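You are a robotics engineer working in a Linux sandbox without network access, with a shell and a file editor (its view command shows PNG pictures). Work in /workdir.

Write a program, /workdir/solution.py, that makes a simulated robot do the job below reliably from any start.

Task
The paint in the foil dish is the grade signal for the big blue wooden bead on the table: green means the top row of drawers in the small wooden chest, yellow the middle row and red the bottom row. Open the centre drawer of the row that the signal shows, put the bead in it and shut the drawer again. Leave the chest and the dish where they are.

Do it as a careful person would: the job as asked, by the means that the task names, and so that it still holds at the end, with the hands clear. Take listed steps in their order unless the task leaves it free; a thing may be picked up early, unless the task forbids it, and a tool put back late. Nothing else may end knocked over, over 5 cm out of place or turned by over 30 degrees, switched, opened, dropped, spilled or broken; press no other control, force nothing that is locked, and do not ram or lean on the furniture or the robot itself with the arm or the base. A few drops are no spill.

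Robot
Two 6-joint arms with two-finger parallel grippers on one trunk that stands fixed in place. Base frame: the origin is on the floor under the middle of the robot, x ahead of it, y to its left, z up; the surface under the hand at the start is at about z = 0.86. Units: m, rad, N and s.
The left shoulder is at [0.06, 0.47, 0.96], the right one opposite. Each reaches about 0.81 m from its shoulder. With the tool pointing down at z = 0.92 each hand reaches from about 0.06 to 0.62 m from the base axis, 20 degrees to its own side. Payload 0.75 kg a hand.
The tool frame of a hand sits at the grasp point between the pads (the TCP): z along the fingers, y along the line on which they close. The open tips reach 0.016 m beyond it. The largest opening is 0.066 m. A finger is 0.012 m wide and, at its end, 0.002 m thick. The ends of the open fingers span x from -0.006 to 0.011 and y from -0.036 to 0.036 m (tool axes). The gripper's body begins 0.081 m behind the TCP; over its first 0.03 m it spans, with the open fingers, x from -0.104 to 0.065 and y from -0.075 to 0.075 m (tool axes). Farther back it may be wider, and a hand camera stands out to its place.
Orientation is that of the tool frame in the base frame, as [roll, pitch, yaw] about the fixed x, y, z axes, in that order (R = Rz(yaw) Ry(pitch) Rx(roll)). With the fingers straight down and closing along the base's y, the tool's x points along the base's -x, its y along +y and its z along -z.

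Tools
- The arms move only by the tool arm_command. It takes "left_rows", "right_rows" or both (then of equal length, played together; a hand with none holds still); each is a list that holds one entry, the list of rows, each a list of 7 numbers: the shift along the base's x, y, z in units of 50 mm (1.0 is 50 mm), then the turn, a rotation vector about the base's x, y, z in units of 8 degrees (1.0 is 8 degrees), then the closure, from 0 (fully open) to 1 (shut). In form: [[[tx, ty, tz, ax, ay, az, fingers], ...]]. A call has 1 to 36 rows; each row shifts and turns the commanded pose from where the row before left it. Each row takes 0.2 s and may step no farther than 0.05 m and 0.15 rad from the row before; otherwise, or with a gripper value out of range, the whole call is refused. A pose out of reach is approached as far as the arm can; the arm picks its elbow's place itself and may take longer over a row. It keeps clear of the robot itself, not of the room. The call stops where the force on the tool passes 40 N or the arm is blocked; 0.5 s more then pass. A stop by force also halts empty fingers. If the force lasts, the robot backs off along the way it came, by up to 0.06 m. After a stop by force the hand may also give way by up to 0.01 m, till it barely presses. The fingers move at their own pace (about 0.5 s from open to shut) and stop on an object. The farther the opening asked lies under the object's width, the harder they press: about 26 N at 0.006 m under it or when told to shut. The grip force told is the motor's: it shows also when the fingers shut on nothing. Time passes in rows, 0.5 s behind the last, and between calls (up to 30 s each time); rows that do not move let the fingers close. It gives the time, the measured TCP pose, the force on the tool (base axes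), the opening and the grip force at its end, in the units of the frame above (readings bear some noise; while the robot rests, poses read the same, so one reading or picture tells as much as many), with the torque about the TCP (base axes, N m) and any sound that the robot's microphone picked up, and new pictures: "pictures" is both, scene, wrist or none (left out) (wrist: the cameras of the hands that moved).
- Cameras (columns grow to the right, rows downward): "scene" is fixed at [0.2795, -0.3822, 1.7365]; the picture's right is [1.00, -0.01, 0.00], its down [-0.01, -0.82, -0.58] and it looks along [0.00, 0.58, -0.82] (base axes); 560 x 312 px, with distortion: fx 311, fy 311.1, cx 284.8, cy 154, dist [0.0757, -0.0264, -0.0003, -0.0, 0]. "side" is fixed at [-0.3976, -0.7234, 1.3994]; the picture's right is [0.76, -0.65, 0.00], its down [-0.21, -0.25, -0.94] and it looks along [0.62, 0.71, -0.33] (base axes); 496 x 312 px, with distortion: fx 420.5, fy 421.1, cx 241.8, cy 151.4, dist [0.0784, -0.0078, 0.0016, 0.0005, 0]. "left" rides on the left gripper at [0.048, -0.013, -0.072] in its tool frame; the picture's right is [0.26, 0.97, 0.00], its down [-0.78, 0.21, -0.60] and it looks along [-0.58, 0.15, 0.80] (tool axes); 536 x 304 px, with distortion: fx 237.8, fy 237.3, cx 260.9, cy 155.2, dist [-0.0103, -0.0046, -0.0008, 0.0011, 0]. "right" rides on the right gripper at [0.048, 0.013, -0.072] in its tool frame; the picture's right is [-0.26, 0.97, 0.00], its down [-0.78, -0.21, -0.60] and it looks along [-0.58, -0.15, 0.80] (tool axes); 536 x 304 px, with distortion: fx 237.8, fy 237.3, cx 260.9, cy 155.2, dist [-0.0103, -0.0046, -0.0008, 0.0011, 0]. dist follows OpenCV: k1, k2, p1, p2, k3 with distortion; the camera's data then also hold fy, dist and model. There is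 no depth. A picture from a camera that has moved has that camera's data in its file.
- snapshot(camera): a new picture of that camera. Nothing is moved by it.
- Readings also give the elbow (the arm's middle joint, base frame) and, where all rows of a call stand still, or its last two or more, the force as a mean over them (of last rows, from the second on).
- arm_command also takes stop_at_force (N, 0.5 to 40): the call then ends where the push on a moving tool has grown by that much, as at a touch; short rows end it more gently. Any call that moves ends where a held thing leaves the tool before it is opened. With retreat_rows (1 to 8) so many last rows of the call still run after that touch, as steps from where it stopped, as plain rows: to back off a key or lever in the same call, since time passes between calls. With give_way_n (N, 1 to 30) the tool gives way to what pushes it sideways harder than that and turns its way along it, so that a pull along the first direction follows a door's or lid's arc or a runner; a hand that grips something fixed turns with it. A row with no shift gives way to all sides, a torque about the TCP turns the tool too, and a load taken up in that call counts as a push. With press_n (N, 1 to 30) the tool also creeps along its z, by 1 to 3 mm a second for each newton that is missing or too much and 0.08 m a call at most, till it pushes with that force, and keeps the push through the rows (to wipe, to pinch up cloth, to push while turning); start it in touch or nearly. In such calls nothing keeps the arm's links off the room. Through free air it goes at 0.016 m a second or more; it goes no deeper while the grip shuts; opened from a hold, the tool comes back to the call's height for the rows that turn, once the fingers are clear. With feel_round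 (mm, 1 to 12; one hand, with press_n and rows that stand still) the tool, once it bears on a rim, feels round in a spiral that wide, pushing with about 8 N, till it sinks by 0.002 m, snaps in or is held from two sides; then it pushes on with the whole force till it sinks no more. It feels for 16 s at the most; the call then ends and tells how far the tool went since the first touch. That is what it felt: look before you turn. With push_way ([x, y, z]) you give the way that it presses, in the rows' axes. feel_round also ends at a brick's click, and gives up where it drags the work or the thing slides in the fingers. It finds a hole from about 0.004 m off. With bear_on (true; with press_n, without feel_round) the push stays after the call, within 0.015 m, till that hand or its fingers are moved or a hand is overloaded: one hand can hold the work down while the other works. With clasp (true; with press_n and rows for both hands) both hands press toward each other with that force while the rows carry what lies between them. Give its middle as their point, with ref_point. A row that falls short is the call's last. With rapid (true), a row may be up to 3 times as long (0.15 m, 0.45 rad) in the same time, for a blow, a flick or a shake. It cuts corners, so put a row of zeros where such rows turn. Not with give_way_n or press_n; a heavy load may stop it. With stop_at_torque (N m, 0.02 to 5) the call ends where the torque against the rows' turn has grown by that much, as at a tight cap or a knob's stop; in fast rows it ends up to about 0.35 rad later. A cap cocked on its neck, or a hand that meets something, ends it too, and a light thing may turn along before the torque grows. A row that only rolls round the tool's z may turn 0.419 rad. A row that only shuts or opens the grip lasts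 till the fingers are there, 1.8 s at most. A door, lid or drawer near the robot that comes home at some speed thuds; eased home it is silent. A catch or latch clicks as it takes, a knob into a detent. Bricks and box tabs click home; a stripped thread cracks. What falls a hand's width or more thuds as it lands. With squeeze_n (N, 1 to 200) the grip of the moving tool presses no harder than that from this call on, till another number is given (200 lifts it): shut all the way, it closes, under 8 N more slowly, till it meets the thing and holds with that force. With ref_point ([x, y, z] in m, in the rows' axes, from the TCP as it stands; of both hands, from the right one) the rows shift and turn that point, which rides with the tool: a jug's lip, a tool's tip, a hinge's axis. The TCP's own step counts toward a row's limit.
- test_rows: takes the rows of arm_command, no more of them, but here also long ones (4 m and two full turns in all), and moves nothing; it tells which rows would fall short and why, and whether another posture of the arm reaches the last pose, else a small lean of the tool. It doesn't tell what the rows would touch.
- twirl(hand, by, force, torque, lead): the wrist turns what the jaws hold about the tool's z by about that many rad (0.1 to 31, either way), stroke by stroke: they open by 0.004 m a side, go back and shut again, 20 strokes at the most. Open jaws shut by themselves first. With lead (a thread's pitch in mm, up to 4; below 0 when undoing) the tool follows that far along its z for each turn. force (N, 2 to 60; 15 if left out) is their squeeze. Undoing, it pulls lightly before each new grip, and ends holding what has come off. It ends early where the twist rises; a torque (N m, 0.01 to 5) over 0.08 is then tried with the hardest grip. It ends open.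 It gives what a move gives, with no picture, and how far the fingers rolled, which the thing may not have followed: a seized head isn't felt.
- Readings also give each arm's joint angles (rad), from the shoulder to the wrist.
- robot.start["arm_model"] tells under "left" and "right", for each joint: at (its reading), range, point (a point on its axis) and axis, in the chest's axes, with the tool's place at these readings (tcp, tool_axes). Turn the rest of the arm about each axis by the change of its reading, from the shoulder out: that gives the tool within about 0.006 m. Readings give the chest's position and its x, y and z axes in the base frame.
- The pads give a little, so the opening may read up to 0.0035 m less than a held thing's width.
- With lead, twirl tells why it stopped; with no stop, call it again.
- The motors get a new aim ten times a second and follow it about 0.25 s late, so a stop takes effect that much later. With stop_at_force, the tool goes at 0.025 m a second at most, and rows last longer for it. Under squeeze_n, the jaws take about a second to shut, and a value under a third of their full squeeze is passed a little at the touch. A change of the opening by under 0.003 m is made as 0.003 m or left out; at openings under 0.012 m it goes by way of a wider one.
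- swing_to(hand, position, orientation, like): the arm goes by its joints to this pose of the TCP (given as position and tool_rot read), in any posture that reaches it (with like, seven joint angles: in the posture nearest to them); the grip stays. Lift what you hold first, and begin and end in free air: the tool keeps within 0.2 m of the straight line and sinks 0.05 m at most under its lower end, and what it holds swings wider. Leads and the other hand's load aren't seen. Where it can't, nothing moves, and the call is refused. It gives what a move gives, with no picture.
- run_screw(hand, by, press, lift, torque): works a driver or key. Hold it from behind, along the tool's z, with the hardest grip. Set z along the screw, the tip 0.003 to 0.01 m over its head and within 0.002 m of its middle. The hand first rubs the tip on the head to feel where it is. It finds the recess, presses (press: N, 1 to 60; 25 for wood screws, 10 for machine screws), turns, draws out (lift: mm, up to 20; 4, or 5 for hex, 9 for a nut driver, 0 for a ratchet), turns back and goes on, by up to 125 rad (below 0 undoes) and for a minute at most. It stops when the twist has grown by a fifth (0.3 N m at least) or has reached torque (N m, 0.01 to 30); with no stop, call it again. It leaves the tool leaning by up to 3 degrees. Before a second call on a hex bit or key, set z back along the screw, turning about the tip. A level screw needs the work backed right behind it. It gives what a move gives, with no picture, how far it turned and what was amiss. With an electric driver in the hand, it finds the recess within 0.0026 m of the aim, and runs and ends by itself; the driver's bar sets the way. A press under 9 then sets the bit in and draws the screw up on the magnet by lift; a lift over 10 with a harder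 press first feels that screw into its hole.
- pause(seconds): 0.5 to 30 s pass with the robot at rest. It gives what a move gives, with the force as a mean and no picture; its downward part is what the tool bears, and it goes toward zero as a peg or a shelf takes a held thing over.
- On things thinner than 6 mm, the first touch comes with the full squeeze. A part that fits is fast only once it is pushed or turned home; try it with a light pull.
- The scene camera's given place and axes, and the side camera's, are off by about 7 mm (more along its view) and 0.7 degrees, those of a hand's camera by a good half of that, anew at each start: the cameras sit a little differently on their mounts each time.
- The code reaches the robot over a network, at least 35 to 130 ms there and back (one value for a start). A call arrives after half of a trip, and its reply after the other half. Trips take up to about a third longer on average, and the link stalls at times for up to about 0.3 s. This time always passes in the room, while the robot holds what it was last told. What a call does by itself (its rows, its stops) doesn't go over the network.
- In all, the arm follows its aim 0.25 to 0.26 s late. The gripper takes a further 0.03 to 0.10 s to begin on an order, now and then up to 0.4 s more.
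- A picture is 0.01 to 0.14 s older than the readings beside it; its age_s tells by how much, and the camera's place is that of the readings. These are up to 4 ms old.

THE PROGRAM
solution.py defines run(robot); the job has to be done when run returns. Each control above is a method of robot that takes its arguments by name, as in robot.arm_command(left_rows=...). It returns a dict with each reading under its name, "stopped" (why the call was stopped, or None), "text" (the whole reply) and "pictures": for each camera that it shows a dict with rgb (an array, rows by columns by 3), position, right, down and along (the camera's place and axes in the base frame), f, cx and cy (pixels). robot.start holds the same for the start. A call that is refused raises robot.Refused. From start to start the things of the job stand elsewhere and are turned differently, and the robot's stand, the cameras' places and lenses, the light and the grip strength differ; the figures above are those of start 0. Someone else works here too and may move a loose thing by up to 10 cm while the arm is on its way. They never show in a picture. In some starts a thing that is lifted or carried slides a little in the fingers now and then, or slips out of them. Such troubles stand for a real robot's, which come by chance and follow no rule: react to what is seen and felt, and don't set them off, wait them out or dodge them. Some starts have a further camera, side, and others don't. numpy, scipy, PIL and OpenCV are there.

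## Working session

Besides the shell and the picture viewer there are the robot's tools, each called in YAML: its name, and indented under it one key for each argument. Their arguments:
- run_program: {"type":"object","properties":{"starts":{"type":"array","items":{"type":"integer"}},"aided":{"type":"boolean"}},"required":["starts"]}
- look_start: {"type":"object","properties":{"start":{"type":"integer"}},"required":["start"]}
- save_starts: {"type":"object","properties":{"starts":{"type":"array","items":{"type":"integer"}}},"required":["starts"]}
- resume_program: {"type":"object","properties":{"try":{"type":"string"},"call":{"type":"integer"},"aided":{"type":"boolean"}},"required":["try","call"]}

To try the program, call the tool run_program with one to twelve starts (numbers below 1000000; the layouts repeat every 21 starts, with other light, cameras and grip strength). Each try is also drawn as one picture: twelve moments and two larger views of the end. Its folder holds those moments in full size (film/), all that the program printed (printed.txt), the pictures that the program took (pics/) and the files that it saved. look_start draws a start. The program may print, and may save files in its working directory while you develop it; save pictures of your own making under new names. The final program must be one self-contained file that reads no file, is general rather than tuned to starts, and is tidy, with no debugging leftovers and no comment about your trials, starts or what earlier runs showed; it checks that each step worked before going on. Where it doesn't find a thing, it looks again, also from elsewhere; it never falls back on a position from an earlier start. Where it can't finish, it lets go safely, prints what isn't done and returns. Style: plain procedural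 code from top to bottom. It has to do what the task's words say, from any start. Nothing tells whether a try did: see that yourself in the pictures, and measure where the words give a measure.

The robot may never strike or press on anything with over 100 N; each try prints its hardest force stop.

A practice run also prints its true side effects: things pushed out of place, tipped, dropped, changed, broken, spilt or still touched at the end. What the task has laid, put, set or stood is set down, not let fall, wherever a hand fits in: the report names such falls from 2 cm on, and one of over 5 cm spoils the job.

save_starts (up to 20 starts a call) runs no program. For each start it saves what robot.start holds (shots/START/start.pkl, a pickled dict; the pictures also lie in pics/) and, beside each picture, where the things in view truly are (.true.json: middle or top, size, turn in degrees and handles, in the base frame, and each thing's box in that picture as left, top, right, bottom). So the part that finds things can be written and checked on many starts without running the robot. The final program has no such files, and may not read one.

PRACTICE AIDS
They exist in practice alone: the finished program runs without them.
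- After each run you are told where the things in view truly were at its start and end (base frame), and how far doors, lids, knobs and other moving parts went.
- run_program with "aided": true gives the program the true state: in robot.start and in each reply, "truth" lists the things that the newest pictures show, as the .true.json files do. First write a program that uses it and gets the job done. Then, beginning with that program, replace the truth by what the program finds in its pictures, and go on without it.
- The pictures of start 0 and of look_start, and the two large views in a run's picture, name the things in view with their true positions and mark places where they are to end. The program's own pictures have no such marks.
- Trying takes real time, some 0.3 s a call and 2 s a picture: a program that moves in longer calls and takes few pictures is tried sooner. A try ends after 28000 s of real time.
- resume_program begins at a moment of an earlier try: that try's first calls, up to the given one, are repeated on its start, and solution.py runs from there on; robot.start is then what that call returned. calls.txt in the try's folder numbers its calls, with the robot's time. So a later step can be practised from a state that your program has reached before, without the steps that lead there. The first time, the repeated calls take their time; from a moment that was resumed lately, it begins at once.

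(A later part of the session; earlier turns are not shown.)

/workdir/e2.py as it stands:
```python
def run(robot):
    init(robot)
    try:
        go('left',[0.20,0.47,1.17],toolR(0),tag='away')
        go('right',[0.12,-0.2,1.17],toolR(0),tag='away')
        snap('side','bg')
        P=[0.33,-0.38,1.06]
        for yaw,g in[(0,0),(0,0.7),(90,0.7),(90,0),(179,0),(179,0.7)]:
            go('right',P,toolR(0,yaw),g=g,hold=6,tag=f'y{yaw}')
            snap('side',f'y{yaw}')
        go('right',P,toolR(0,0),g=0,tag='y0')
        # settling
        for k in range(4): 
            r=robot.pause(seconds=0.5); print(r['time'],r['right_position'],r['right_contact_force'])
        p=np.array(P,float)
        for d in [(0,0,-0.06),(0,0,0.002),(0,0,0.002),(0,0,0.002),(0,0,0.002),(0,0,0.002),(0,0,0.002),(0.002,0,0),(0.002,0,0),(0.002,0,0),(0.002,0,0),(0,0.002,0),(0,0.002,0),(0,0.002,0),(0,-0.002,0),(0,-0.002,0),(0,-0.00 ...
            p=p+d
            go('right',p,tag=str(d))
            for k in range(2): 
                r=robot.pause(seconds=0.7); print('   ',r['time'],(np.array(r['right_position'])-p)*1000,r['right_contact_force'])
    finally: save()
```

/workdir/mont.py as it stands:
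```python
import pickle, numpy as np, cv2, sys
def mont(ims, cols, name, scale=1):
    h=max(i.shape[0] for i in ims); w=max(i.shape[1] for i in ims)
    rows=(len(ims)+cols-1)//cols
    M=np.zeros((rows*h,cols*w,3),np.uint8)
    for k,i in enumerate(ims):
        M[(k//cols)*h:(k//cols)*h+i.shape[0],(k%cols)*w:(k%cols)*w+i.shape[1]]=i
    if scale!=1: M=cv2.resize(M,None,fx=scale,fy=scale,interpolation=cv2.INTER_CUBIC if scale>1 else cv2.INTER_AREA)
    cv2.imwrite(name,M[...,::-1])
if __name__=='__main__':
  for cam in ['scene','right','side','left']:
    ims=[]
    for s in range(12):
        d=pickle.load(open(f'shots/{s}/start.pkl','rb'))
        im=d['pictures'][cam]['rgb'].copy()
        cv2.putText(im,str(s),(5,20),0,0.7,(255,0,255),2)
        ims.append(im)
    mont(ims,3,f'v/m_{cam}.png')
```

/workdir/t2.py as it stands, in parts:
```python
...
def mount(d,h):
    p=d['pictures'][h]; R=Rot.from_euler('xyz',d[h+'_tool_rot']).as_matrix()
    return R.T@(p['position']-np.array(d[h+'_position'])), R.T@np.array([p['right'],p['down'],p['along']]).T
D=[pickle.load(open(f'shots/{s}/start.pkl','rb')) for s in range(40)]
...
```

```bash
cd /workdir; sed -n 9,58p runs/004_start2/printed.txt | sed 's/rerr.*F/F/; s/ w 0.*//' | cut -c1-130 | awk 'NR<8 || NR%3!=1'; cat > t3.py <<'E'
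import pickle,cv2,numpy as np
from scipy.spatial.transform import Rotation as Rot
from mont import mont
L=pickle.load(open('runs/004_start2/log.pkl','rb'))
outs=[]
for i,(tag,r) in enumerate(L):
    if tag.startswith('y') and 'side' in r.get('pictures',{}):
        p=r['pictures']['side']; q=L[i-1][1]
        P=np.array(q['right_position']); R=Rot.from_euler('xyz',q['right_tool_rot']).as_matrix()
        K=np.array([[p['f'],0,p['cx']],[0,p['fy'],p['cy']],[0,0,1]]); Rc=np.array([p['right'],p['down'],p['along']])
        a=np.arange(-130,130,0.5)/1000; z=np.arange(-240,30,0.5)/1000
        A,Z=np.meshgrid(a,z)
        ax=1 if tag=='y90' else 0
        X=P+A[...,None]*R[:,ax]+Z[...,None]*R[:,2]
        uv=cv2.projectPoints((X.reshape(-1,3)-p['position'])@Rc.T,np.zeros(3),np.zeros(3),K,np.array(p['dist'],float))[0].reshape(*A.shape,2).astype(np.float32)
        o=cv2.remap(p['rgb'],uv[...,0],uv[...,1],cv2.INTER_CUBIC)
        o=(255*(o/255.)**0.6).astype(np.uint8)
        for k in range(-120,130,20):
            cv2.line(o,((k+130)*2,0),((k+130)*2,540),(0,255,0) if k==0 else (0,120,200),1); cv2.putText(o,str(k),((k+130)*2-12,10),0,0.35,(255,0,0),1)
        for k in range(-220,30,20):
            cv2.line(o,(0,(k+240)*2),(520,(k+240)*2),(0,255,0) if k==0 else (0,120,200),1); cv2.putText(o,str(k),(0,(k+240)*2),0,0.35,(255,0,0),1)
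        outs.append(o)
mont(outs,3,'v/a.png')
E
python3 t3.py
```

```text
y0 right t 30.2 cmd [ 0.33 -0.38  1.06] err [ 0.9 -2.2  0. ] F [14.0, 4.8, 6.7]
31.2 [0.3308, -0.3822, 1.0599] [12.2, 4.3, 6.9]
32.3 [0.3306, -0.3822, 1.0597] [11.3, 3.5, 6.3]
33.4 [0.3305, -0.3823, 1.0597] [12.1, 3.1, 4.2]
34.5 [0.33, -0.3822, 1.0595] [10.3, 3.5, 4.2]
(0, 0, -0.06) right t 35.5 cmd [ 0.33 -0.38  1.  ] err [-2.2 -3.   6. ] F [6.2, 0.8, 6.6]
    36.8 [-3.1 -2.5  5.8] [3.1, -0.6, 5.2]
    38.1 [-3.3 -2.5  5.5] [4.2, 0.0, 4.6]
(0, 0, 0.002) right t 38.9 cmd [ 0.33  -0.38   1.002] err [-3.5 -2.7  3.5] F [-3.9, -1.1, -2.7]
    41.4 [-3.4 -2.6  3.7] [-4.1, -1.2, -3.4]
(0, 0, 0.002) right t 42.2 cmd [ 0.33  -0.38   1.004] err [-4.8 -3.2  1.8] F [-4.7, -2.0, -6.1]
    44.7 [-4.5 -3.1  2.3] [-4.2, -1.5, -4.0]
(0, 0, 0.002) right t 45.5 cmd [ 0.33  -0.38   1.006] err [-5.  -3.3  1. ] F [-9.4, -2.5, -7.7]
    48.1 [-4.4 -3.1  1.7] [-6.3, -1.1, -5.4]
(0, 0, 0.002) right t 48.9 cmd [ 0.33  -0.38   1.008] err [-4.7 -3.3  0.2] F [-8.2, -2.2, -7.6]
    51.5 [-4.2 -3.1  1.2] [-6.5, -2.0, -6.0]
(0, 0, 0.002) right t 52.2 cmd [ 0.33 -0.38  1.01] err [-4.  -3.2  0.7] F [-9.0, -1.5, -8.3]
    54.8 [-3.5 -3.   1.5] [-6.4, -1.2, -6.0]
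(0, 0, 0.002) right t 55.6 cmd [ 0.33  -0.38   1.012] err [-4.1 -3.3 -0.3] F [-7.7, -0.8, -7.7]
    58.1 [-3.7 -3.2  0.6] [-6.9, -1.8, -6.7]
(0.002, 0, 0) right t 58.9 cmd [ 0.332 -0.38   1.012] err [-5.3 -3.3  1.1] F [-9.8, -2.1, -7.9]
    61.5 [-4.4 -3.   2.3] [-8.2, -2.4, -5.7]
(0.002, 0, 0) right t 62.2 cmd [ 0.334 -0.38   1.012] err [-5.1 -2.6  2.9] F [-11.5, -1.9, -7.7]
    64.8 [-4.5 -2.6  3.2] [-9.4, -1.6, -5.4]
(0.002, 0, 0) right t 65.6 cmd [ 0.336 -0.38   1.012] err [-5.2 -3.6  2.8] F [-12.1, -3.1, -7.3]
    68.1 [-4.6 -3.3  3.3] [-8.7, -0.8, -3.6]
(0.002, 0, 0) right t 68.9 cmd [ 0.338 -0.38   1.012] err [-5.  -3.3  2.8] F [-11.9, -2.7, -7.2]
    71.5 [-4.7 -3.3  3.3] [-9.2, -1.5, -4.6]
(0, 0.002, 0) right t 72.3 cmd [ 0.338 -0.378  1.012] err [-4.6 -4.9  3.2] F [-11.1, -4.1, -6.3]
    74.8 [-4.2 -4.2  3.7] [-10.0, -3.0, -4.1]
(0, 0.002, 0) right t 75.6 cmd [ 0.338 -0.376  1.012] err [-4.6 -4.4  3.7] F [-7.2, -4.5, -2.1]
    78.1 [-4.4 -4.   3.9] [-5.9, -2.4, -1.7]
(0, 0.002, 0) right t 78.9 cmd [ 0.338 -0.374  1.012] err [-4.5 -4.4  4. ] F [-8.8, -3.4, -3.2]
    81.5 [-4.2 -4.2  4.3] [-7.5, -3.8, -2.4]
(0, -0.002, 0) right t 82.2 cmd [ 0.338 -0.376  1.012] err [-4.1 -2.1  4.3] F [-6.2, -1.0, -2.5]
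    84.8 [-4.2 -2.1  4.5] [-5.5, -1.0, -2.1]
```

View /workdir/v/a.png

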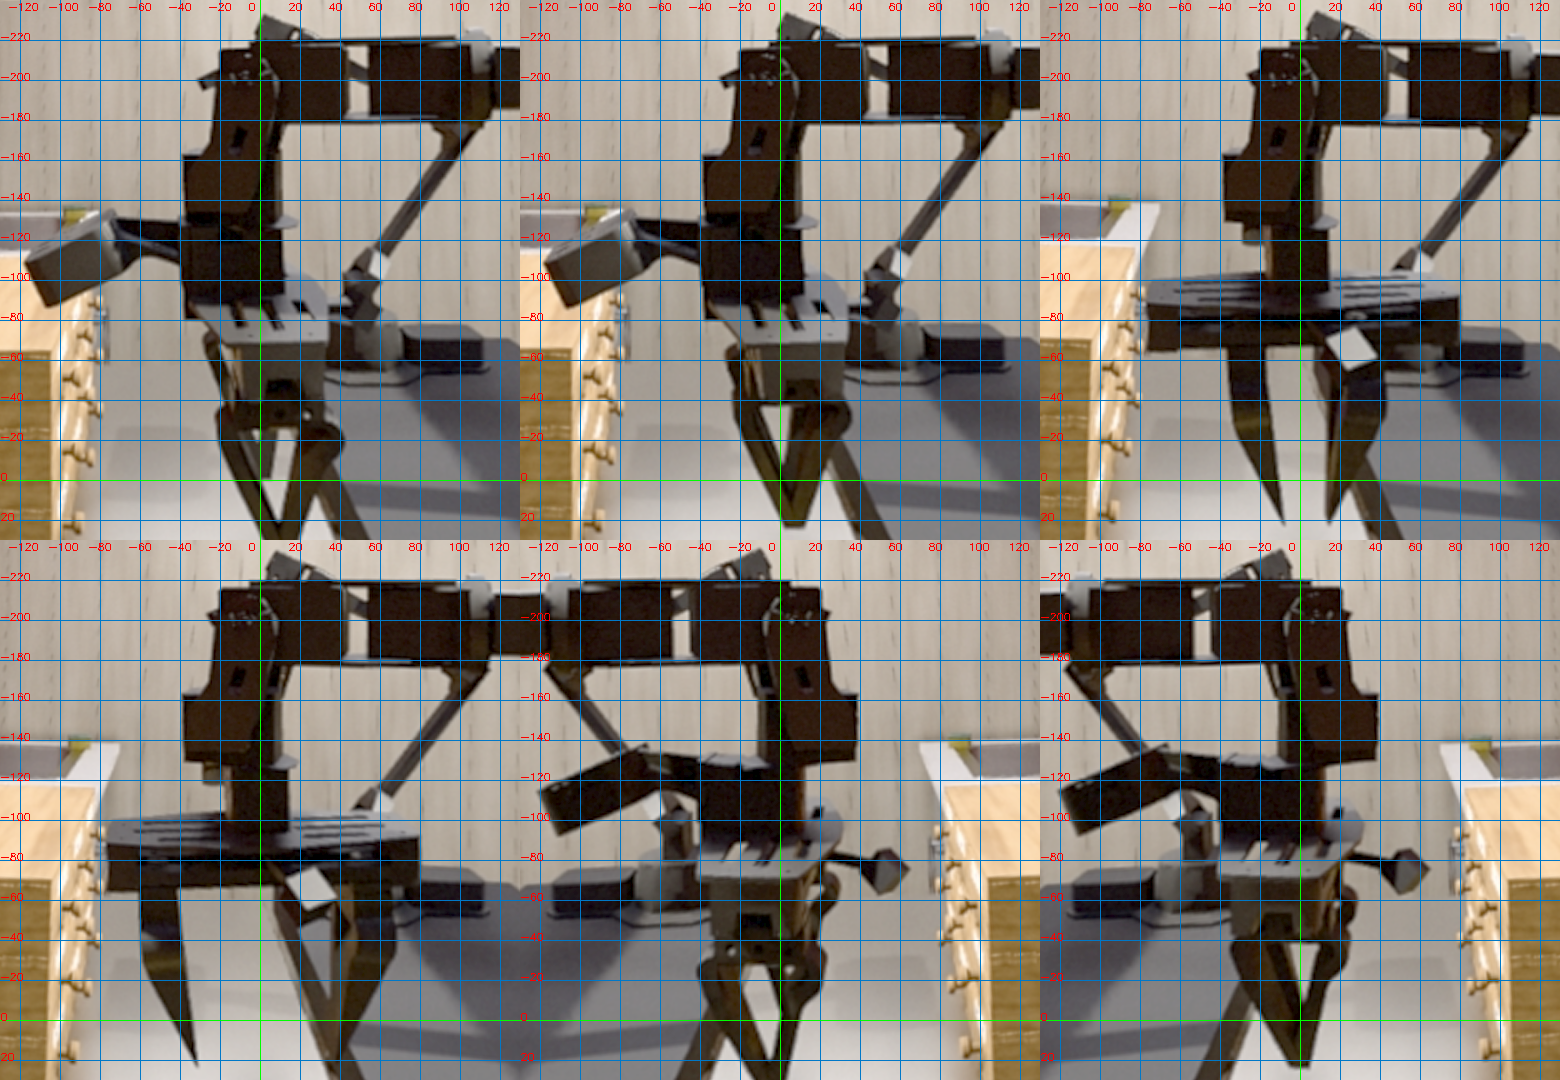

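```bash
cd /workdir; cat > t4.py <<'E'
import pickle,cv2,numpy as np
from scipy.spatial.transform import Rotation as Rot
from scipy.ndimage import map_coordinates
from scipy.optimize import least_squares
from mont import mont
np.set_printoptions(precision=4,suppress=True,linewidth=200)
D=[pickle.load(open(f'shots/{s}/start.pkl','rb')) for s in range(40)]
L=pickle.load(open('runs/003_start2/log.pkl','rb'))
def mount(d,h):
    p=d['pictures'][h]; R=Rot.from_euler('xyz',d[h+'_tool_rot']).as_matrix()
    return R.T@(p['position']-np.array(d[h+'_position'])), R.T@np.array([p['right'],p['down'],p['along']]).T
for t,r in L:
    for h in('left','right'):
        if h in r.get('pictures',{}): print(t,h,mount(r,h)[0],mount(r,h)[1][:,2])
for s in range(6): print(s,mount(D[s],'right')[0],mount(D[s],'right')[1][:,2],mount(D[s],'left')[0])
def proj(p,C,R,X):
    c=(X-C)@R; x=c[...,0]/c[...,2]; y=c[...,1]/c[...,2]; k1,k2,p1,p2,k3=p['dist']; r2=x*x+y*y; g=1+k1*r2+k2*r2*r2
    return np.stack([p['f']*(x*g+2*p1*x*y+p2*(r2+2*x*x))+p['cx'],p['fy']*(y*g+p1*(r2+2*y*y)+2*p2*x*y)+p['cy']],-1)
def samples(P):
    X=[];T=[]
    for s in(1,-1):
        Q=P*[1,s,1]
        for a,b,n,lo,hi in((0,1,14,0,0.97),(1,2,6,0.2,0.8),(2,3,14,0.04,1)):
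            t=np.linspace(lo,hi,n)[:,None]; X.append(Q[a]+(Q[b]-Q[a])*t); T.append(np.tile((Q[b]-Q[a])*s,(n,1)))
    return np.vstack(X),np.vstack(T)
P=np.array([[-0.0115,0.034,-0.015],[-0.0047,0.033,0.016],[0.0047,0.034,0.016],[0.014,0.045,-0.010]])
items=[]
for s,d in enumerate(D):
    for h in('left','right'):
        p=d['pictures'][h]; g=np.log(cv2.GaussianBlur(p['rgb'].astype(np.float32).max(2),(0,0),0.7)+12)
        items.append(dict(s=s,h=h,p=p,g=g,C=mount(d,h)[0],R=mount(d,h)[1]))
def S(g,uv): return map_coordinates(g,[uv[...,1],uv[...,0]],order=1,mode='nearest')
def normals(it,C,X,T):
    uv=proj(it['p'],C,it['R'],X); t=proj(it['p'],C,it['R'],X+T*0.01)-uv; t/=np.linalg.norm(t,axis=-1,keepdims=True)
    return uv,np.stack([t[...,1],-t[...,0]],-1)
G=np.stack(np.meshgrid(*[np.arange(-12,12.1,1.2)/1000]*3),-1).reshape(-1,3)
X,T=samples(P)
uv,n=normals(items[0],items[0]['C'],X,T); print('sign',(S(items[0]['g'],uv+8*n)-S(items[0]['g'],uv-8*n)).mean())
sg=np.sign((S(items[0]['g'],uv+8*n)-S(items[0]['g'],uv-8*n)).mean())
for rnd in range(3):
    X,T=samples(P)
    for it in items:
        uv,n=normals(it,it['C'],X,T); n*=sg
        U=proj(it['p'],(it['C']+G)[:,None],it['R'],X)
        sc=np.clip(S(it['g'],U+3*n)-S(it['g'],U-3*n),-0.5,0.7).mean(1)
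        it['o']=G[sc.argmax()]; it['sc']=sc.max()
    for k in range(3):
        X,T=samples(P)
        for it in items:
            uv,n=normals(it,it['C']+it['o'],X,T); n*=sg
            ts=np.arange(-5,5.1,0.25); Q=uv[:,None]+ts[None,:,None]*n[:,None]
            e=S(np.exp(it['g']),Q+n[:,None])-S(np.exp(it['g']),Q-n[:,None])
            it['m']=uv+ts[e.argmax(1)][:,None]*n; it['n']=n; it['w']=e.max(1)>10
        def unpack(v): return np.array([[v[0],v[1],-0.015],[v[2],0.033,0.016],[v[3],v[4],0.016],[v[5],v[6],-0.010]])
        def res(v):
            Xx=samples(unpack(v))[0]; o=v[7:].reshape(-1,3)
            return np.concatenate([((proj(it['p'],it['C']+oo,it['R'],Xx)-it['m'])*it['n']).sum(1)*it['w'] for it,oo in zip(items,o)]+[v[7:]/0.01,[(v[4]-0.034)/0.0001]])
        v0=np.r_[P[0,0],P[0,1],P[1,0],P[2,0],P[2,1],P[3,0],P[3,1],np.ravel([it['o'] for it in items])]
        sp=np.zeros((len(res(v0)),len(v0)),bool); sp[:,:7]=1
        for i in range(80): sp[i*68:(i+1)*68,7+3*i:10+3*i]=1; sp[80*68+3*i:80*68+3*i+3,7+3*i:10+3*i]=1
        v=least_squares(res,v0,loss='soft_l1',f_scale=0.5,x_scale=0.001,jac_sparsity=sp,max_nfev=25).x
        P=unpack(v)
        for it,oo in zip(items,v[7:].reshape(-1,3)): it['o']=oo
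    O=np.array([it['o'] for it in items])*1000
    print(P,'mean',O[::2].mean(0),O[1::2].mean(0),'std',O.std(0),'max',np.abs(O).max(0),'res',np.median(np.abs(res(v))),'minsc',np.sort([it['sc'] for it in items])[:6])
ims=[]
for it in sorted(items,key=lambda i:i['sc'])[:12]:
    im=it['p']['rgb'].copy()
    for u in proj(it['p'],it['C']+it['o'],it['R'],samples(P)[0]): cv2.circle(im,(round(u[0]),round(u[1])),1,(0,255,0),-1)
    ims.append(im[40:260,80:460])
mont(ims,4,'v/a.png')
E
time python3 t4.py
```

```text
start left [ 0.0489 -0.0134 -0.0715] [-0.5769  0.1521  0.8025]
start right [ 0.0501  0.0127 -0.0725] [-0.5772 -0.1529  0.8021]
r_high right [ 0.05    0.0128 -0.0725] [-0.5765 -0.1527  0.8027]
l20 left [ 0.0488 -0.0133 -0.072 ] [-0.5761  0.1537  0.8029]
l35 left [ 0.0493 -0.0133 -0.0721] [-0.5764  0.1532  0.8027]
l45 left [ 0.0491 -0.0133 -0.0722] [-0.5771  0.1523  0.8024]
l55 left [ 0.049  -0.0134 -0.0721] [-0.5767  0.1542  0.8022]
l55b left [ 0.0494 -0.0136 -0.0723] [-0.5766  0.1527  0.8027]
l55c left [ 0.0491 -0.0133 -0.0722] [-0.5762  0.1525  0.803 ]
r1 right [ 0.05    0.0129 -0.0723] [-0.5772 -0.1531  0.8021]
r2 right [ 0.05    0.013  -0.0725] [-0.5772 -0.154   0.8019]
r3 right [ 0.0501  0.013  -0.0727] [-0.5774 -0.1531  0.8019]
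r4 right [ 0.05    0.0131 -0.0727] [-0.5773 -0.1531  0.802 ]
r6 right [ 0.0481  0.0145 -0.0724] [-0.576  -0.1521  0.8031]
r7 right [ 0.0464  0.0127 -0.0722] [-0.5773 -0.1518  0.8023]
0 [ 0.0493  0.0098 -0.0728] [-0.577  -0.152   0.8024] [ 0.0475 -0.0139 -0.0713]
1 [ 0.0499  0.0124 -0.0728] [-0.577  -0.1529  0.8023] [ 0.0484 -0.0136 -0.0717]
2 [ 0.0501  0.0127 -0.0725] [-0.5772 -0.1529  0.8021] [ 0.0489 -0.0134 -0.0715]
3 [ 0.0506  0.0125 -0.0725] [-0.5765 -0.1543  0.8025] [ 0.0483 -0.014  -0.0715]
4 [ 0.0469  0.0108 -0.073 ] [-0.5758 -0.1528  0.8032] [ 0.047  -0.0125 -0.0713]
5 [ 0.0501  0.0122 -0.0729] [-0.5761 -0.1537  0.8028] [ 0.0487 -0.0137 -0.0716]
sign 0.45076975
[[-0.013   0.036  -0.015 ]
 [-0.0021  0.033   0.016 ]
 [ 0.008   0.0332  0.016 ]
 [ 0.013   0.0459 -0.01  ]] mean [-0.0273  0.3064 -2.085 ] [-1.0026  0.055  -0.3709] std [3.7163 2.759  4.6123] max [ 9.2368  7.6529 13.9187] res 0.2569301176483526 minsc [0.4368 0.4379 0.4453 0.4502 0.4505 0.4649]
[[-0.0128  0.036  -0.015 ]
 [-0.0019  0.033   0.016 ]
 [ 0.0082  0.0332  0.016 ]
 [ 0.0133  0.0459 -0.01  ]] mean [ 0.1979  0.305  -2.0922] [-0.7753  0.053  -0.3771] std [3.7146 2.7598 4.6146] max [ 9.4328  7.6492 13.9064] res 0.2582926788800556 minsc [0.4852 0.4892 0.5026 0.522  0.5231 0.5259]
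[[-0.0126  0.036  -0.015 ]
 [-0.0017  0.033   0.016 ]
 [ 0.0084  0.0332  0.016 ]
 [ 0.0134  0.0459 -0.01  ]] mean [ 0.3669  0.304  -2.098 ] [-0.6089  0.0538 -0.3741] std [3.7157 2.7593 4.6148] max [ 9.6058  7.6569 13.9564] res 0.2560351789765887 minsc [0.4792 0.4856 0.5028 0.5239 0.5258 0.5264]
real	0m17.421s
user	0m17.335s
sys	0m0.248s
```

View /workdir/v/a.png

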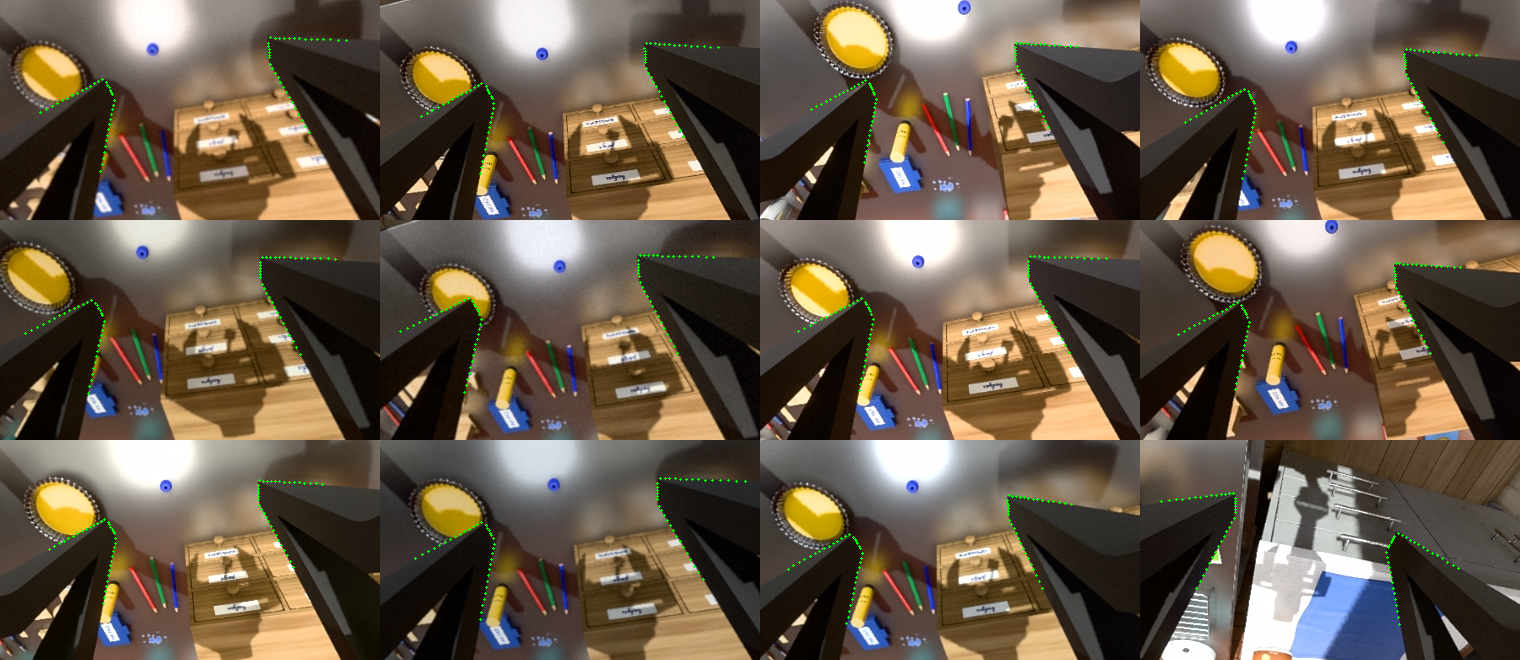

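```bash
cd /workdir; mkdir -p src; cat > src/a_head.py <<'E'
"""Put the blue bead into the centre drawer of the row that the paint in the dish shows.

The chest frame has its origin on the table under the middle of the chest's front,
x into the chest, y to the left and z up. Lengths are in metres.
"""
from types import SimpleNamespace

import cv2
import numpy as np
from scipy.ndimage import map_coordinates
from scipy.optimize import least_squares
from scipy.spatial.transform import Rotation

TABLE_Z = 0.86
HANDS = ("left", "right")
SIDE = {"left": 1.0, "right": -1.0}
ROW_OF_COLOUR = {"red": 0, "yellow": 1, "green": 2}

# The things of the job.
CHEST_DEPTH, CHEST_WIDTH, CHEST_HEIGHT = 0.150, 0.378, 0.198
COLUMN_PITCH = 0.124
ROW_Z = (0.035, 0.099, 0.163)
LABEL_WIDTH, LABEL_HEIGHT, LABEL_RISE = 0.060, 0.016, 0.0135
KNOB_OUT, KNOB_DROP, KNOB_RADIUS = 0.014, 0.010, 0.008
BEAD_RADIUS, BEAD_HALF_HEIGHT = 0.010, 0.008
DISH_RADIUS, DISH_HEIGHT, PAINT_RADIUS = 0.062, 0.024, 0.045

# The hand, in its tool frame. FINGER_OUTLINE is the open fingertip as the hand's camera sees it.
FINGER_OUTLINE = np.array([[-0.013, 0.036, -0.015], [-0.002, 0.033, 0.016],
                           [0.008, 0.0332, 0.016], [0.013, 0.046, -0.010]])
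FULL_OPENING = 0.066
WRIST_BACK = 0.20
DOWN = np.diag([-1.0, 1.0, -1.0])


# ---------------------------------------------------------------- geometry

def turn(vector):
    return Rotation.from_rotvec(vector).as_matrix()


def turn_vector(matrix):
    return Rotation.from_matrix(matrix).as_rotvec()


def about_z(angle):
    return turn([0.0, 0.0, angle])


def unit(vectors):
    return vectors / np.linalg.norm(vectors, axis=-1, keepdims=True)


def grid(*axes):
    return np.stack(np.meshgrid(*axes, indexing="ij"), -1)


def attitude(lean=0.0, toward=0.0, yaw=0.0):
    """Tool axes (degrees): fingers down and turned by yaw, then leant toward a heading."""
    lean, toward, yaw = np.radians([lean, toward, yaw])
    return turn(lean * np.array([np.sin(toward), -np.cos(toward), 0.0])) @ about_z(yaw) @ DOWN


def lean_and_yaw(hand, axes):
    """Splits tool axes into a lean (rotation vector) and a yaw within the wrist's range."""
    axis = np.cross([0.0, 0.0, -1.0], axes[:, 2])
    sine = np.linalg.norm(axis)
    lean = axis * np.arctan2(sine, -axes[2, 2]) / max(sine, 1e-9)
    flat = turn(-lean) @ axes @ DOWN
    middle = -SIDE[hand] * np.radians(50)
    yaw = (np.arctan2(flat[1, 0], flat[0, 0]) - middle + np.pi) % (2 * np.pi) - np.pi + middle
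    return np.array([lean[0], lean[1], yaw])


E
cat > src/b_cam.py <<'E'
# ---------------------------------------------------------------- cameras

def make_view(picture, place, axes):
    return SimpleNamespace(
        rgb=picture["rgb"].astype(np.float32), place=place, axes=axes,
        focal=np.array([picture["f"], picture.get("fy", picture["f"])]),
        centre=np.array([picture["cx"], picture["cy"]]),
        dist=np.array(picture.get("dist", np.zeros(5)), float))


def reported_view(picture):
    axes = np.array([picture["right"], picture["down"], picture["along"]]).T
    return make_view(picture, np.array(picture["position"]), turn(turn_vector(axes)))


def moved_view(view, place, axes):
    return SimpleNamespace(**{**vars(view), "place": place, "axes": axes})


def project(view, points):
    """Pixels of points; those behind the camera or far to its side land outside the picture."""
    local = (points - view.place) @ view.axes
    depth = np.maximum(local[..., 2], 1e-6)
    x, y = np.clip(local[..., 0] / depth, -1.6, 1.6), np.clip(local[..., 1] / depth, -1.6, 1.6)
    k1, k2, p1, p2, k3 = view.dist
    r2 = x * x + y * y
    gain = 1 + r2 * (k1 + r2 * (k2 + r2 * k3))
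    bent = np.stack([x * gain + 2 * p1 * x * y + p2 * (r2 + 2 * x * x),
                     y * gain + 2 * p2 * x * y + p1 * (r2 + 2 * y * y)], -1)
    return np.where((local[..., 2] > 1e-3)[..., None], bent * view.focal + view.centre, -1000.0)


def rays(view, pixels):
    flat = ((np.asarray(pixels, float) - view.centre) / view.focal).reshape(-1, 1, 2)
    flat = cv2.undistortPoints(flat, np.eye(3), view.dist).reshape(-1, 2)
    return unit(np.c_[flat, np.ones(len(flat))]) @ view.axes.T


def sample(image, pixels, outside=0.0):
    return map_coordinates(image, [pixels[..., 1], pixels[..., 0]], order=1, cval=outside)


def outline_samples(view, points, tangents):
    """Pixels of outline points and the unit normals to the outline there."""
    pixels = project(view, points)
    along = project(view, points + 1e-4 * unit(tangents)) - pixels
    along /= np.maximum(np.linalg.norm(along, axis=-1, keepdims=True), 1e-9)
    return pixels, np.stack([along[..., 1], -along[..., 0]], -1)


def hue_saturation_value(view):
    hsv = cv2.cvtColor(cv2.GaussianBlur(view.rgb, (0, 0), 0.8), cv2.COLOR_RGB2HSV)
    return hsv[..., 0], hsv[..., 1], hsv[..., 2]


def ramp(values, low, high):
    return np.clip((values - low) / (high - low), 0.0, 1.0)


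def fit_mount(views):
    """The camera's true place in the tool frame, from the dark outline of the open fingers."""
    points, tangents = [], []
    for side in (1, -1):
        corners = FINGER_OUTLINE * [1, side, 1]
        for first, shares in ((0, np.linspace(0, 0.95, 12)), (1, np.linspace(0.2, 0.8, 6)),
                              (2, np.linspace(0.05, 1, 12))):
            edge = corners[first + 1] - corners[first]
            points += [corners[first] + share * edge for share in shares]
            tangents += [side * edge] * len(shares)
    points = np.array(points)
    normals = outline_samples(views[0], points, np.array(tangents))[1]
    images = [np.sqrt(cv2.GaussianBlur(view.rgb.max(2), (0, 0), 0.7)) for view in views]
    shift = np.zeros(3)
    for span, count, gap in ((0.018, 25, 3.0), (0.0024, 13, 1.2), (0.0006, 7, 1.0)):
        shifts = shift + grid(*[np.linspace(-span, span, count)] * 3).reshape(-1, 3)
        pixels = project(views[0], points - shifts[:, None])
        contrast = sum(np.tanh((sample(image, pixels + gap * normals)
                                - sample(image, pixels - gap * normals)) / 4).mean(1)
                       for image in images)
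        shift = shifts[contrast.argmax()]
    return views[0].place + shift


E
cat > src/c_chest.py <<'E'
# ---------------------------------------------------------------- seeing the chest

def find_chest(views):
    """Rough chest poses (origin, yaw), best first: boxes that look like wood in all views."""
    cell = 0.01
    xs, ys = np.arange(0.15, 1.0, cell), np.arange(-0.8, 0.8, cell)
    points = grid(xs, ys, TABLE_Z + np.linspace(0.015, CHEST_HEIGHT - 0.01, 8))
    votes = np.zeros(points.shape[:2], np.float32)
    for view in views:
        hue, saturation, value = hue_saturation_value(view)
        wood = ramp(hue, 20, 27) * ramp(hue, 66, 58) * ramp(saturation, 0.25, 0.45)
        unknown = ramp(saturation * value, 30, 15) * np.maximum(ramp(value, 75, 50), ramp(value, 235, 250))
        votes += sample((3 * wood - 2) * (1 - unknown), project(view, points)).mean(2)
    offsets = grid(*[np.arange(-22, 23) * cell] * 2)
    found = []
    for yaw in np.radians(np.arange(-75, 76, 3)):
        local = np.abs(offsets @ about_z(yaw)[:2, :2])
        box = (ramp(local[..., 0] - CHEST_DEPTH / 2, cell / 2, -cell / 2)
               * ramp(local[..., 1] - CHEST_WIDTH / 2, cell / 2, -cell / 2))
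        score = cv2.filter2D(votes, -1, box / box.sum(), borderType=cv2.BORDER_CONSTANT)
        i, j = np.unravel_index(score.argmax(), score.shape)
        origin = np.array([xs[i], ys[j], TABLE_Z]) - about_z(yaw)[:, 0] * CHEST_DEPTH / 2
        found.append((score[i, j], origin, yaw))
    score, origin, yaw = max(found, key=lambda item: item[0])
    return (origin, yaw) if score > 0 else None


def whiteness(view):
    """High on the paper labels, lit or shaded; low on wood and on the dark fingers."""
    return np.clip(view.rgb[..., 2] / (view.rgb[..., 0] + 40), 0.3, 0.8)


def label_outline(cells, out=0.0):
    """Points and tangents round the labels of (column, row) cells, and the cell of each point."""
    corners = np.array([[0, -1, -1], [0, 1, -1], [0, 1, 1], [0, -1, 1], [0, -1, -1]]) \
        * [0, LABEL_WIDTH / 2, LABEL_HEIGHT / 2]
    points, tangents, owners = [], [], []
    for column, row in cells:
        middle = np.array([-out, column * COLUMN_PITCH, ROW_Z[row] + LABEL_RISE])
        for start, end, count, margin in zip(corners, corners[1:], (10, 4, 10, 4), (0.06, 0.25) * 2):
            for share in np.linspace(margin, 1 - margin, count):
                points.append(middle + start + share * (end - start))
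                tangents.append(start - end)
                owners.append((column, row))
    return np.array(points), np.array(tangents), np.array(owners)


def label_edges(view, points, tangents, reach):
    """Where paper meets wood within reach pixels of each outline point, and which were found."""
    pixels, normals = outline_samples(view, points, tangents)
    steps = np.arange(-reach, reach + 0.01, 0.25)
    lines = pixels[:, None] + steps[:, None] * normals[:, None]
    outward = normals[:, None]
    blue = np.sqrt(cv2.GaussianBlur(view.rgb[..., 2], (0, 0), 0.6))
    white = cv2.GaussianBlur(whiteness(view), (0, 0), 0.6)
    inside, beyond = sample(white, lines - 2 * outward, np.nan), sample(white, lines + 2 * outward, np.nan)
    red = sample(view.rgb[..., 0], lines + 2 * outward) / (1 + sample(view.rgb[..., 0], lines - 2 * outward))
    paper_on_wood = (inside - beyond > 0.08) & (inside > 0.45) & (red > 0.4)
    drop = (sample(blue, lines - 0.75 * outward) - sample(blue, lines + 0.75 * outward)) * paper_on_wood
    best = drop.argmax(1)
    found = (drop.max(1) > 0.3) & (best > 0) & (best < len(steps) - 1)
    return pixels + steps[best][:, None] * normals, normals, found


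def align_labels(view, cells, spread):
    """Shifts a view (chest frame) till the grid of labels matches best, within spread of it."""
    cell = 0.002
    ys, zs = np.arange(-0.19, 0.19, cell), np.arange(0.0, 0.2, cell)
    front = grid(ys, zs)
    pattern = np.zeros(front.shape[:2], np.float32)
    for column, row in cells:
        away = np.abs(front - [column * COLUMN_PITCH, ROW_Z[row] + LABEL_RISE]) \
            - [LABEL_WIDTH / 2, LABEL_HEIGHT / 2]
        paper, border = away.max(-1) < 0, np.abs(away.max(-1) - 0.005) < 0.004
        pattern += paper / paper.sum() - border / border.sum()
    pad = int(spread / cell)
    wide = grid([0.0], ys[0] + np.arange(-pad, len(ys) + pad) * cell,
                zs[0] + np.arange(-pad, len(zs) + pad) * cell)[0]
    white, middle = whiteness(view), np.array([0.0, 0.0, ROW_Z[1]])
    best_score, best = -np.inf, view
    for depth, roll, yaw in grid(*[np.linspace(-1, 1, n) for n in (5, 5, 3)]).reshape(-1, 3) * spread:
        twist = turn([1.3 * roll, 0.0, 1.6 * yaw])
        place = middle + twist @ (view.place - middle) + [0.45 * depth, 0, 0]
        trial = moved_view(view, place, twist @ view.axes)
        flat = sample(white, project(trial, wide), 0.4).astype(np.float32)
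        score = cv2.matchTemplate(flat, pattern, cv2.TM_CCORR)
        i, j = np.unravel_index(score.argmax(), score.shape)
        if score[i, j] > best_score:
            best_score = score[i, j]
            best = moved_view(trial, place - np.array([0, i - pad, j - pad]) * cell, trial.axes)
    return best


def fit_labels(view, cells, spread):
    """The true pose of a view (chest frame) from the labels, and the cells that bear it out."""
    points, tangents, owners = label_outline(cells)
    fitted = align_labels(view, cells, spread)
    start = fitted

    def pose(change):
        return moved_view(view, start.place + change[:3], turn(change[3:6]) @ start.axes)

    def misfit(change):
        gaps = ((project(pose(change), points) - edges) * normals).sum(1) + change[6]
        drift = np.r_[(start.place + change[:3] - view.place) / (0.5 * spread),
                      turn_vector(turn(change[3:6]) @ start.axes @ view.axes.T) / (1.5 * spread), change[6]]
        return np.r_[gaps * found, 0.5 * drift]

    change = np.zeros(7)
    for reach in (6.0, 4.0, 2.5, 2.0):
        edges, normals, found = label_edges(fitted, points, tangents, reach)
        change = least_squares(misfit, change, loss="cauchy", f_scale=reach / 4,
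                               x_scale=[0.001] * 3 + [0.005] * 3 + [1]).x
        fitted = pose(change)
    good = found & (np.abs(misfit(change)[:len(points)]) < 0.9)
    return fitted, [cell for cell in cells if good[(owners == cell).all(1)].sum() >= 9]


E
cat > t5.py <<'E'
import pickle,time
from mont import mont
exec(''.join(open('src/'+f).read() for f in['a_head.py','b_cam.py','c_chest.py']))
np.set_printoptions(precision=4,suppress=True,linewidth=200)
for cams in (['scene','left','right'],['scene','left','right','side']):
  out=[]
  for s in range(40):
    d=pickle.load(open(f'shots/{s}/start.pkl','rb'))
    t=time.time(); r=find_chest([reported_view(d['pictures'][c]) for c in cams])
    out.append((s,*np.round((r[0]-[0.465,0.04,0.86])[:2]*1000).astype(int).tolist(),round(np.degrees(r[1]))) if r else (s,None))
  print(cams,out,time.time()-t)
L=pickle.load(open('runs/003_start2/log.pkl','rb'))
cells=[(c,r) for c in(-1,0,1) for r in range(3)]
for i in(0,3,4,5,6,8,9):
    v=reported_view(L[i][1]['pictures']['left']); v=moved_view(v,v.place-[0.465,0.04,0.86],v.axes)
    for e in([0,0,0],[0.02,-0.03,0.02]):
        t=time.time(); f,ok=fit_labels(moved_view(v,v.place+e,v.axes),cells,0.07)
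        print(i,(f.place-v.place)*1000,np.degrees(turn_vector(f.axes@v.axes.T)),len(ok),round(time.time()-t,2))
E
python3 t5.py
```

```text
['scene', 'left', 'right'] [(0, 10, 0, 0), (1, 10, 10, 0), (2, 30, -10, 0), (3, 10, 14, -3), (4, 40, -10, 0), (5, 40, 4, -3), (6, 20, -30, 0), (7, 20, -16, -3), (8, 20, -16, -3), (9, 10, 0, 0), (10, 40, 10, 0), (11, 0, -16, -3), (12, 30, -4, 3), (13, 20, -30, 0), (14, 30, 4, -3), (15, 20, -10, 0), (16, 40, 24, -3), (17, 10, 14, -3), (18, 0, -10, 0), (19, 10, -14, 3), (20, 20, 0, 0), (21, 7, -97, 39), (22, 20, 0, 0), (23, 20, 0, 0), (24, 30, 8, -6), (25, 40, 8, -6), (26, 40, -10, 0), (27, 0, -20, 0), (28, 10, -26, -3), (29, 20, -24, 3), (30, 54, -133, 57), (31, 10, 4, -3), (32, 20, -6, -3), (33, 10, -6, -3), (34, 101, -177, 63), (35, 30, 0, 0), (36, 10, -6, -3), (37, 20, -22, -6), (38, 10, 20, 0), (39, 30, -26, -3)] 0.08577895164489746
['scene', 'left', 'right', 'side'] [(0, 0, 4, -3), (1, 20, 4, -3), (2, 20, -6, -3), (3, 20, 6, 3), (4, 30, 4, -3), (5, 30, 8, -6), (6, 30, -26, -3), (7, 30, -20, 0), (8, 20, -20, 0), (9, 0, -10, 0), (10, 30, 0, 0), (11, 0, -10, 0), (12, 30, 0, 0), (13, 10, -20, 0), (14, 30, 0, 0), (15, 20, -10, 0), (16, 40, 14, -3), (17, 10, 14, -3), (18, 10, -10, 0), (19, 0, -10, 0), (20, 20, -6, -3), (21, 58, -5, -60), (22, 20, 4, -3), (23, 20, -10, 0), (24, 30, 4, -3), (25, 40, 4, -3), (26, 30, -6, -3), (27, 0, -10, 0), (28, 20, 0, 0), (29, 10, -20, 0), (30, 48, -125, 60), (31, 20, 0, 0), (32, 20, -20, 0), (33, 10, -6, -3), (34, 48, -52, -51), (35, 30, 8, -6), (36, 10, -20, 0), (37, 20, -16, -3), (38, 10, 20, 0), (39, 30, -24, 3)] 0.10341358184814453
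0 [18.9493  0.0317 -6.4975] [ 0.3353 -0.2783 -1.554 ] 2 0.43
0 [ 14.308  -28.4298  29.8949] [ 2.5603  1.8999 -2.6739] 0 0.48
3 [ 56.7213 -17.3141 -34.7021] [2.3051 1.4677 0.165 ] 0 0.48
3 [  9.9519 -15.2552  17.4054] [1.7365 1.8264 0.6232] 0 0.42
4 [57.1571 40.9893  9.3351] [ 1.2368  7.1182 -2.1831] 0 0.49
4 [ 17.2069 -27.6704 -60.5474] [ 5.6596 -7.2632  8.7931] 2 0.5
5 [ 9.8152 -5.0933 -1.6361] [0.5947 1.0143 0.3641] 0 0.53
5 [ 14.2524 -41.0702 -10.7317] [ 5.3243 -2.0936  1.5314] 0 0.48
6 [32.0132  9.1056 29.5902] [4.8982 7.9491 1.1317] 0 0.52
6 [ 45.1534 -32.3704  58.6632] [ 0.8425 15.3722 -1.3064] 2 0.53
8 [ 16.5651 -11.0887   1.107 ] [-1.96   -0.9146  5.8863] 1 0.56
8 [-16.6351   1.7538   1.5762] [  3.6236  -0.5388 -12.6314] 0 0.45
9 [-33.3124   6.6926   3.0498] [ 0.3122  2.5599 -3.4975] 2 0.53
9 [ -8.865  -30.5399   4.7725] [-1.1973  2.8814 -1.7838] 0 0.53
```

```bash
cd /workdir; sed -i 's/tangents.append(start - end)/tangents.append(end - start)/' src/c_chest.py; python3 t5.py | tail -14; python3 - <<'E'
import pickle
from mont import mont
ims=[]
for s in(21,30,34):
    d=pickle.load(open(f'shots/{s}/start.pkl','rb'))
    ims+=[d['pictures'][c]['rgb'] for c in('scene','side','right')]
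mont(ims,3,'v/a.png',0.75)
E
```

```text
0 [-35.9438   5.0931   6.0471] [ 0.0329 -3.7359 -1.8598] 6 0.41
0 [-7.5983  3.3484  5.9648] [ 0.3892 -0.8178 -1.5402] 6 0.41
3 [-5.8174  4.4191  6.4759] [ 0.6379  0.1905 -1.2838] 7 0.4
3 [-6.0426  4.4818  6.3306] [ 0.6338  0.1524 -1.2892] 7 0.37
4 [-7.1416  5.5178  4.369 ] [ 0.8186 -0.1952 -1.2781] 8 0.49
4 [-7.38    5.2729  4.1814] [ 0.8375 -0.2412 -1.2496] 8 0.5
5 [-8.2436  2.6018  4.8585] [ 0.9739 -0.0288 -1.0897] 7 0.5
5 [-8.1356  2.6834  4.9635] [ 0.9688 -0.0062 -1.1041] 7 0.46
6 [-8.6294  2.2137  0.6226] [ 1.0985 -0.3207 -0.9402] 7 0.49
6 [-8.7014  2.1393  0.4787] [ 1.0991 -0.3596 -0.9226] 7 0.48
8 [-9.3918  2.1429  0.6244] [ 1.2793 -0.5433 -1.0354] 7 0.46
8 [-9.3867  2.1497  0.6489] [ 1.2736 -0.5379 -1.0352] 7 0.39
9 [-11.0762   1.6009   0.8152] [ 1.2862 -0.6047 -1.0801] 8 0.42
9 [-11.06     1.5701   0.7986] [ 1.287  -0.6095 -1.0694] 8 0.43
```

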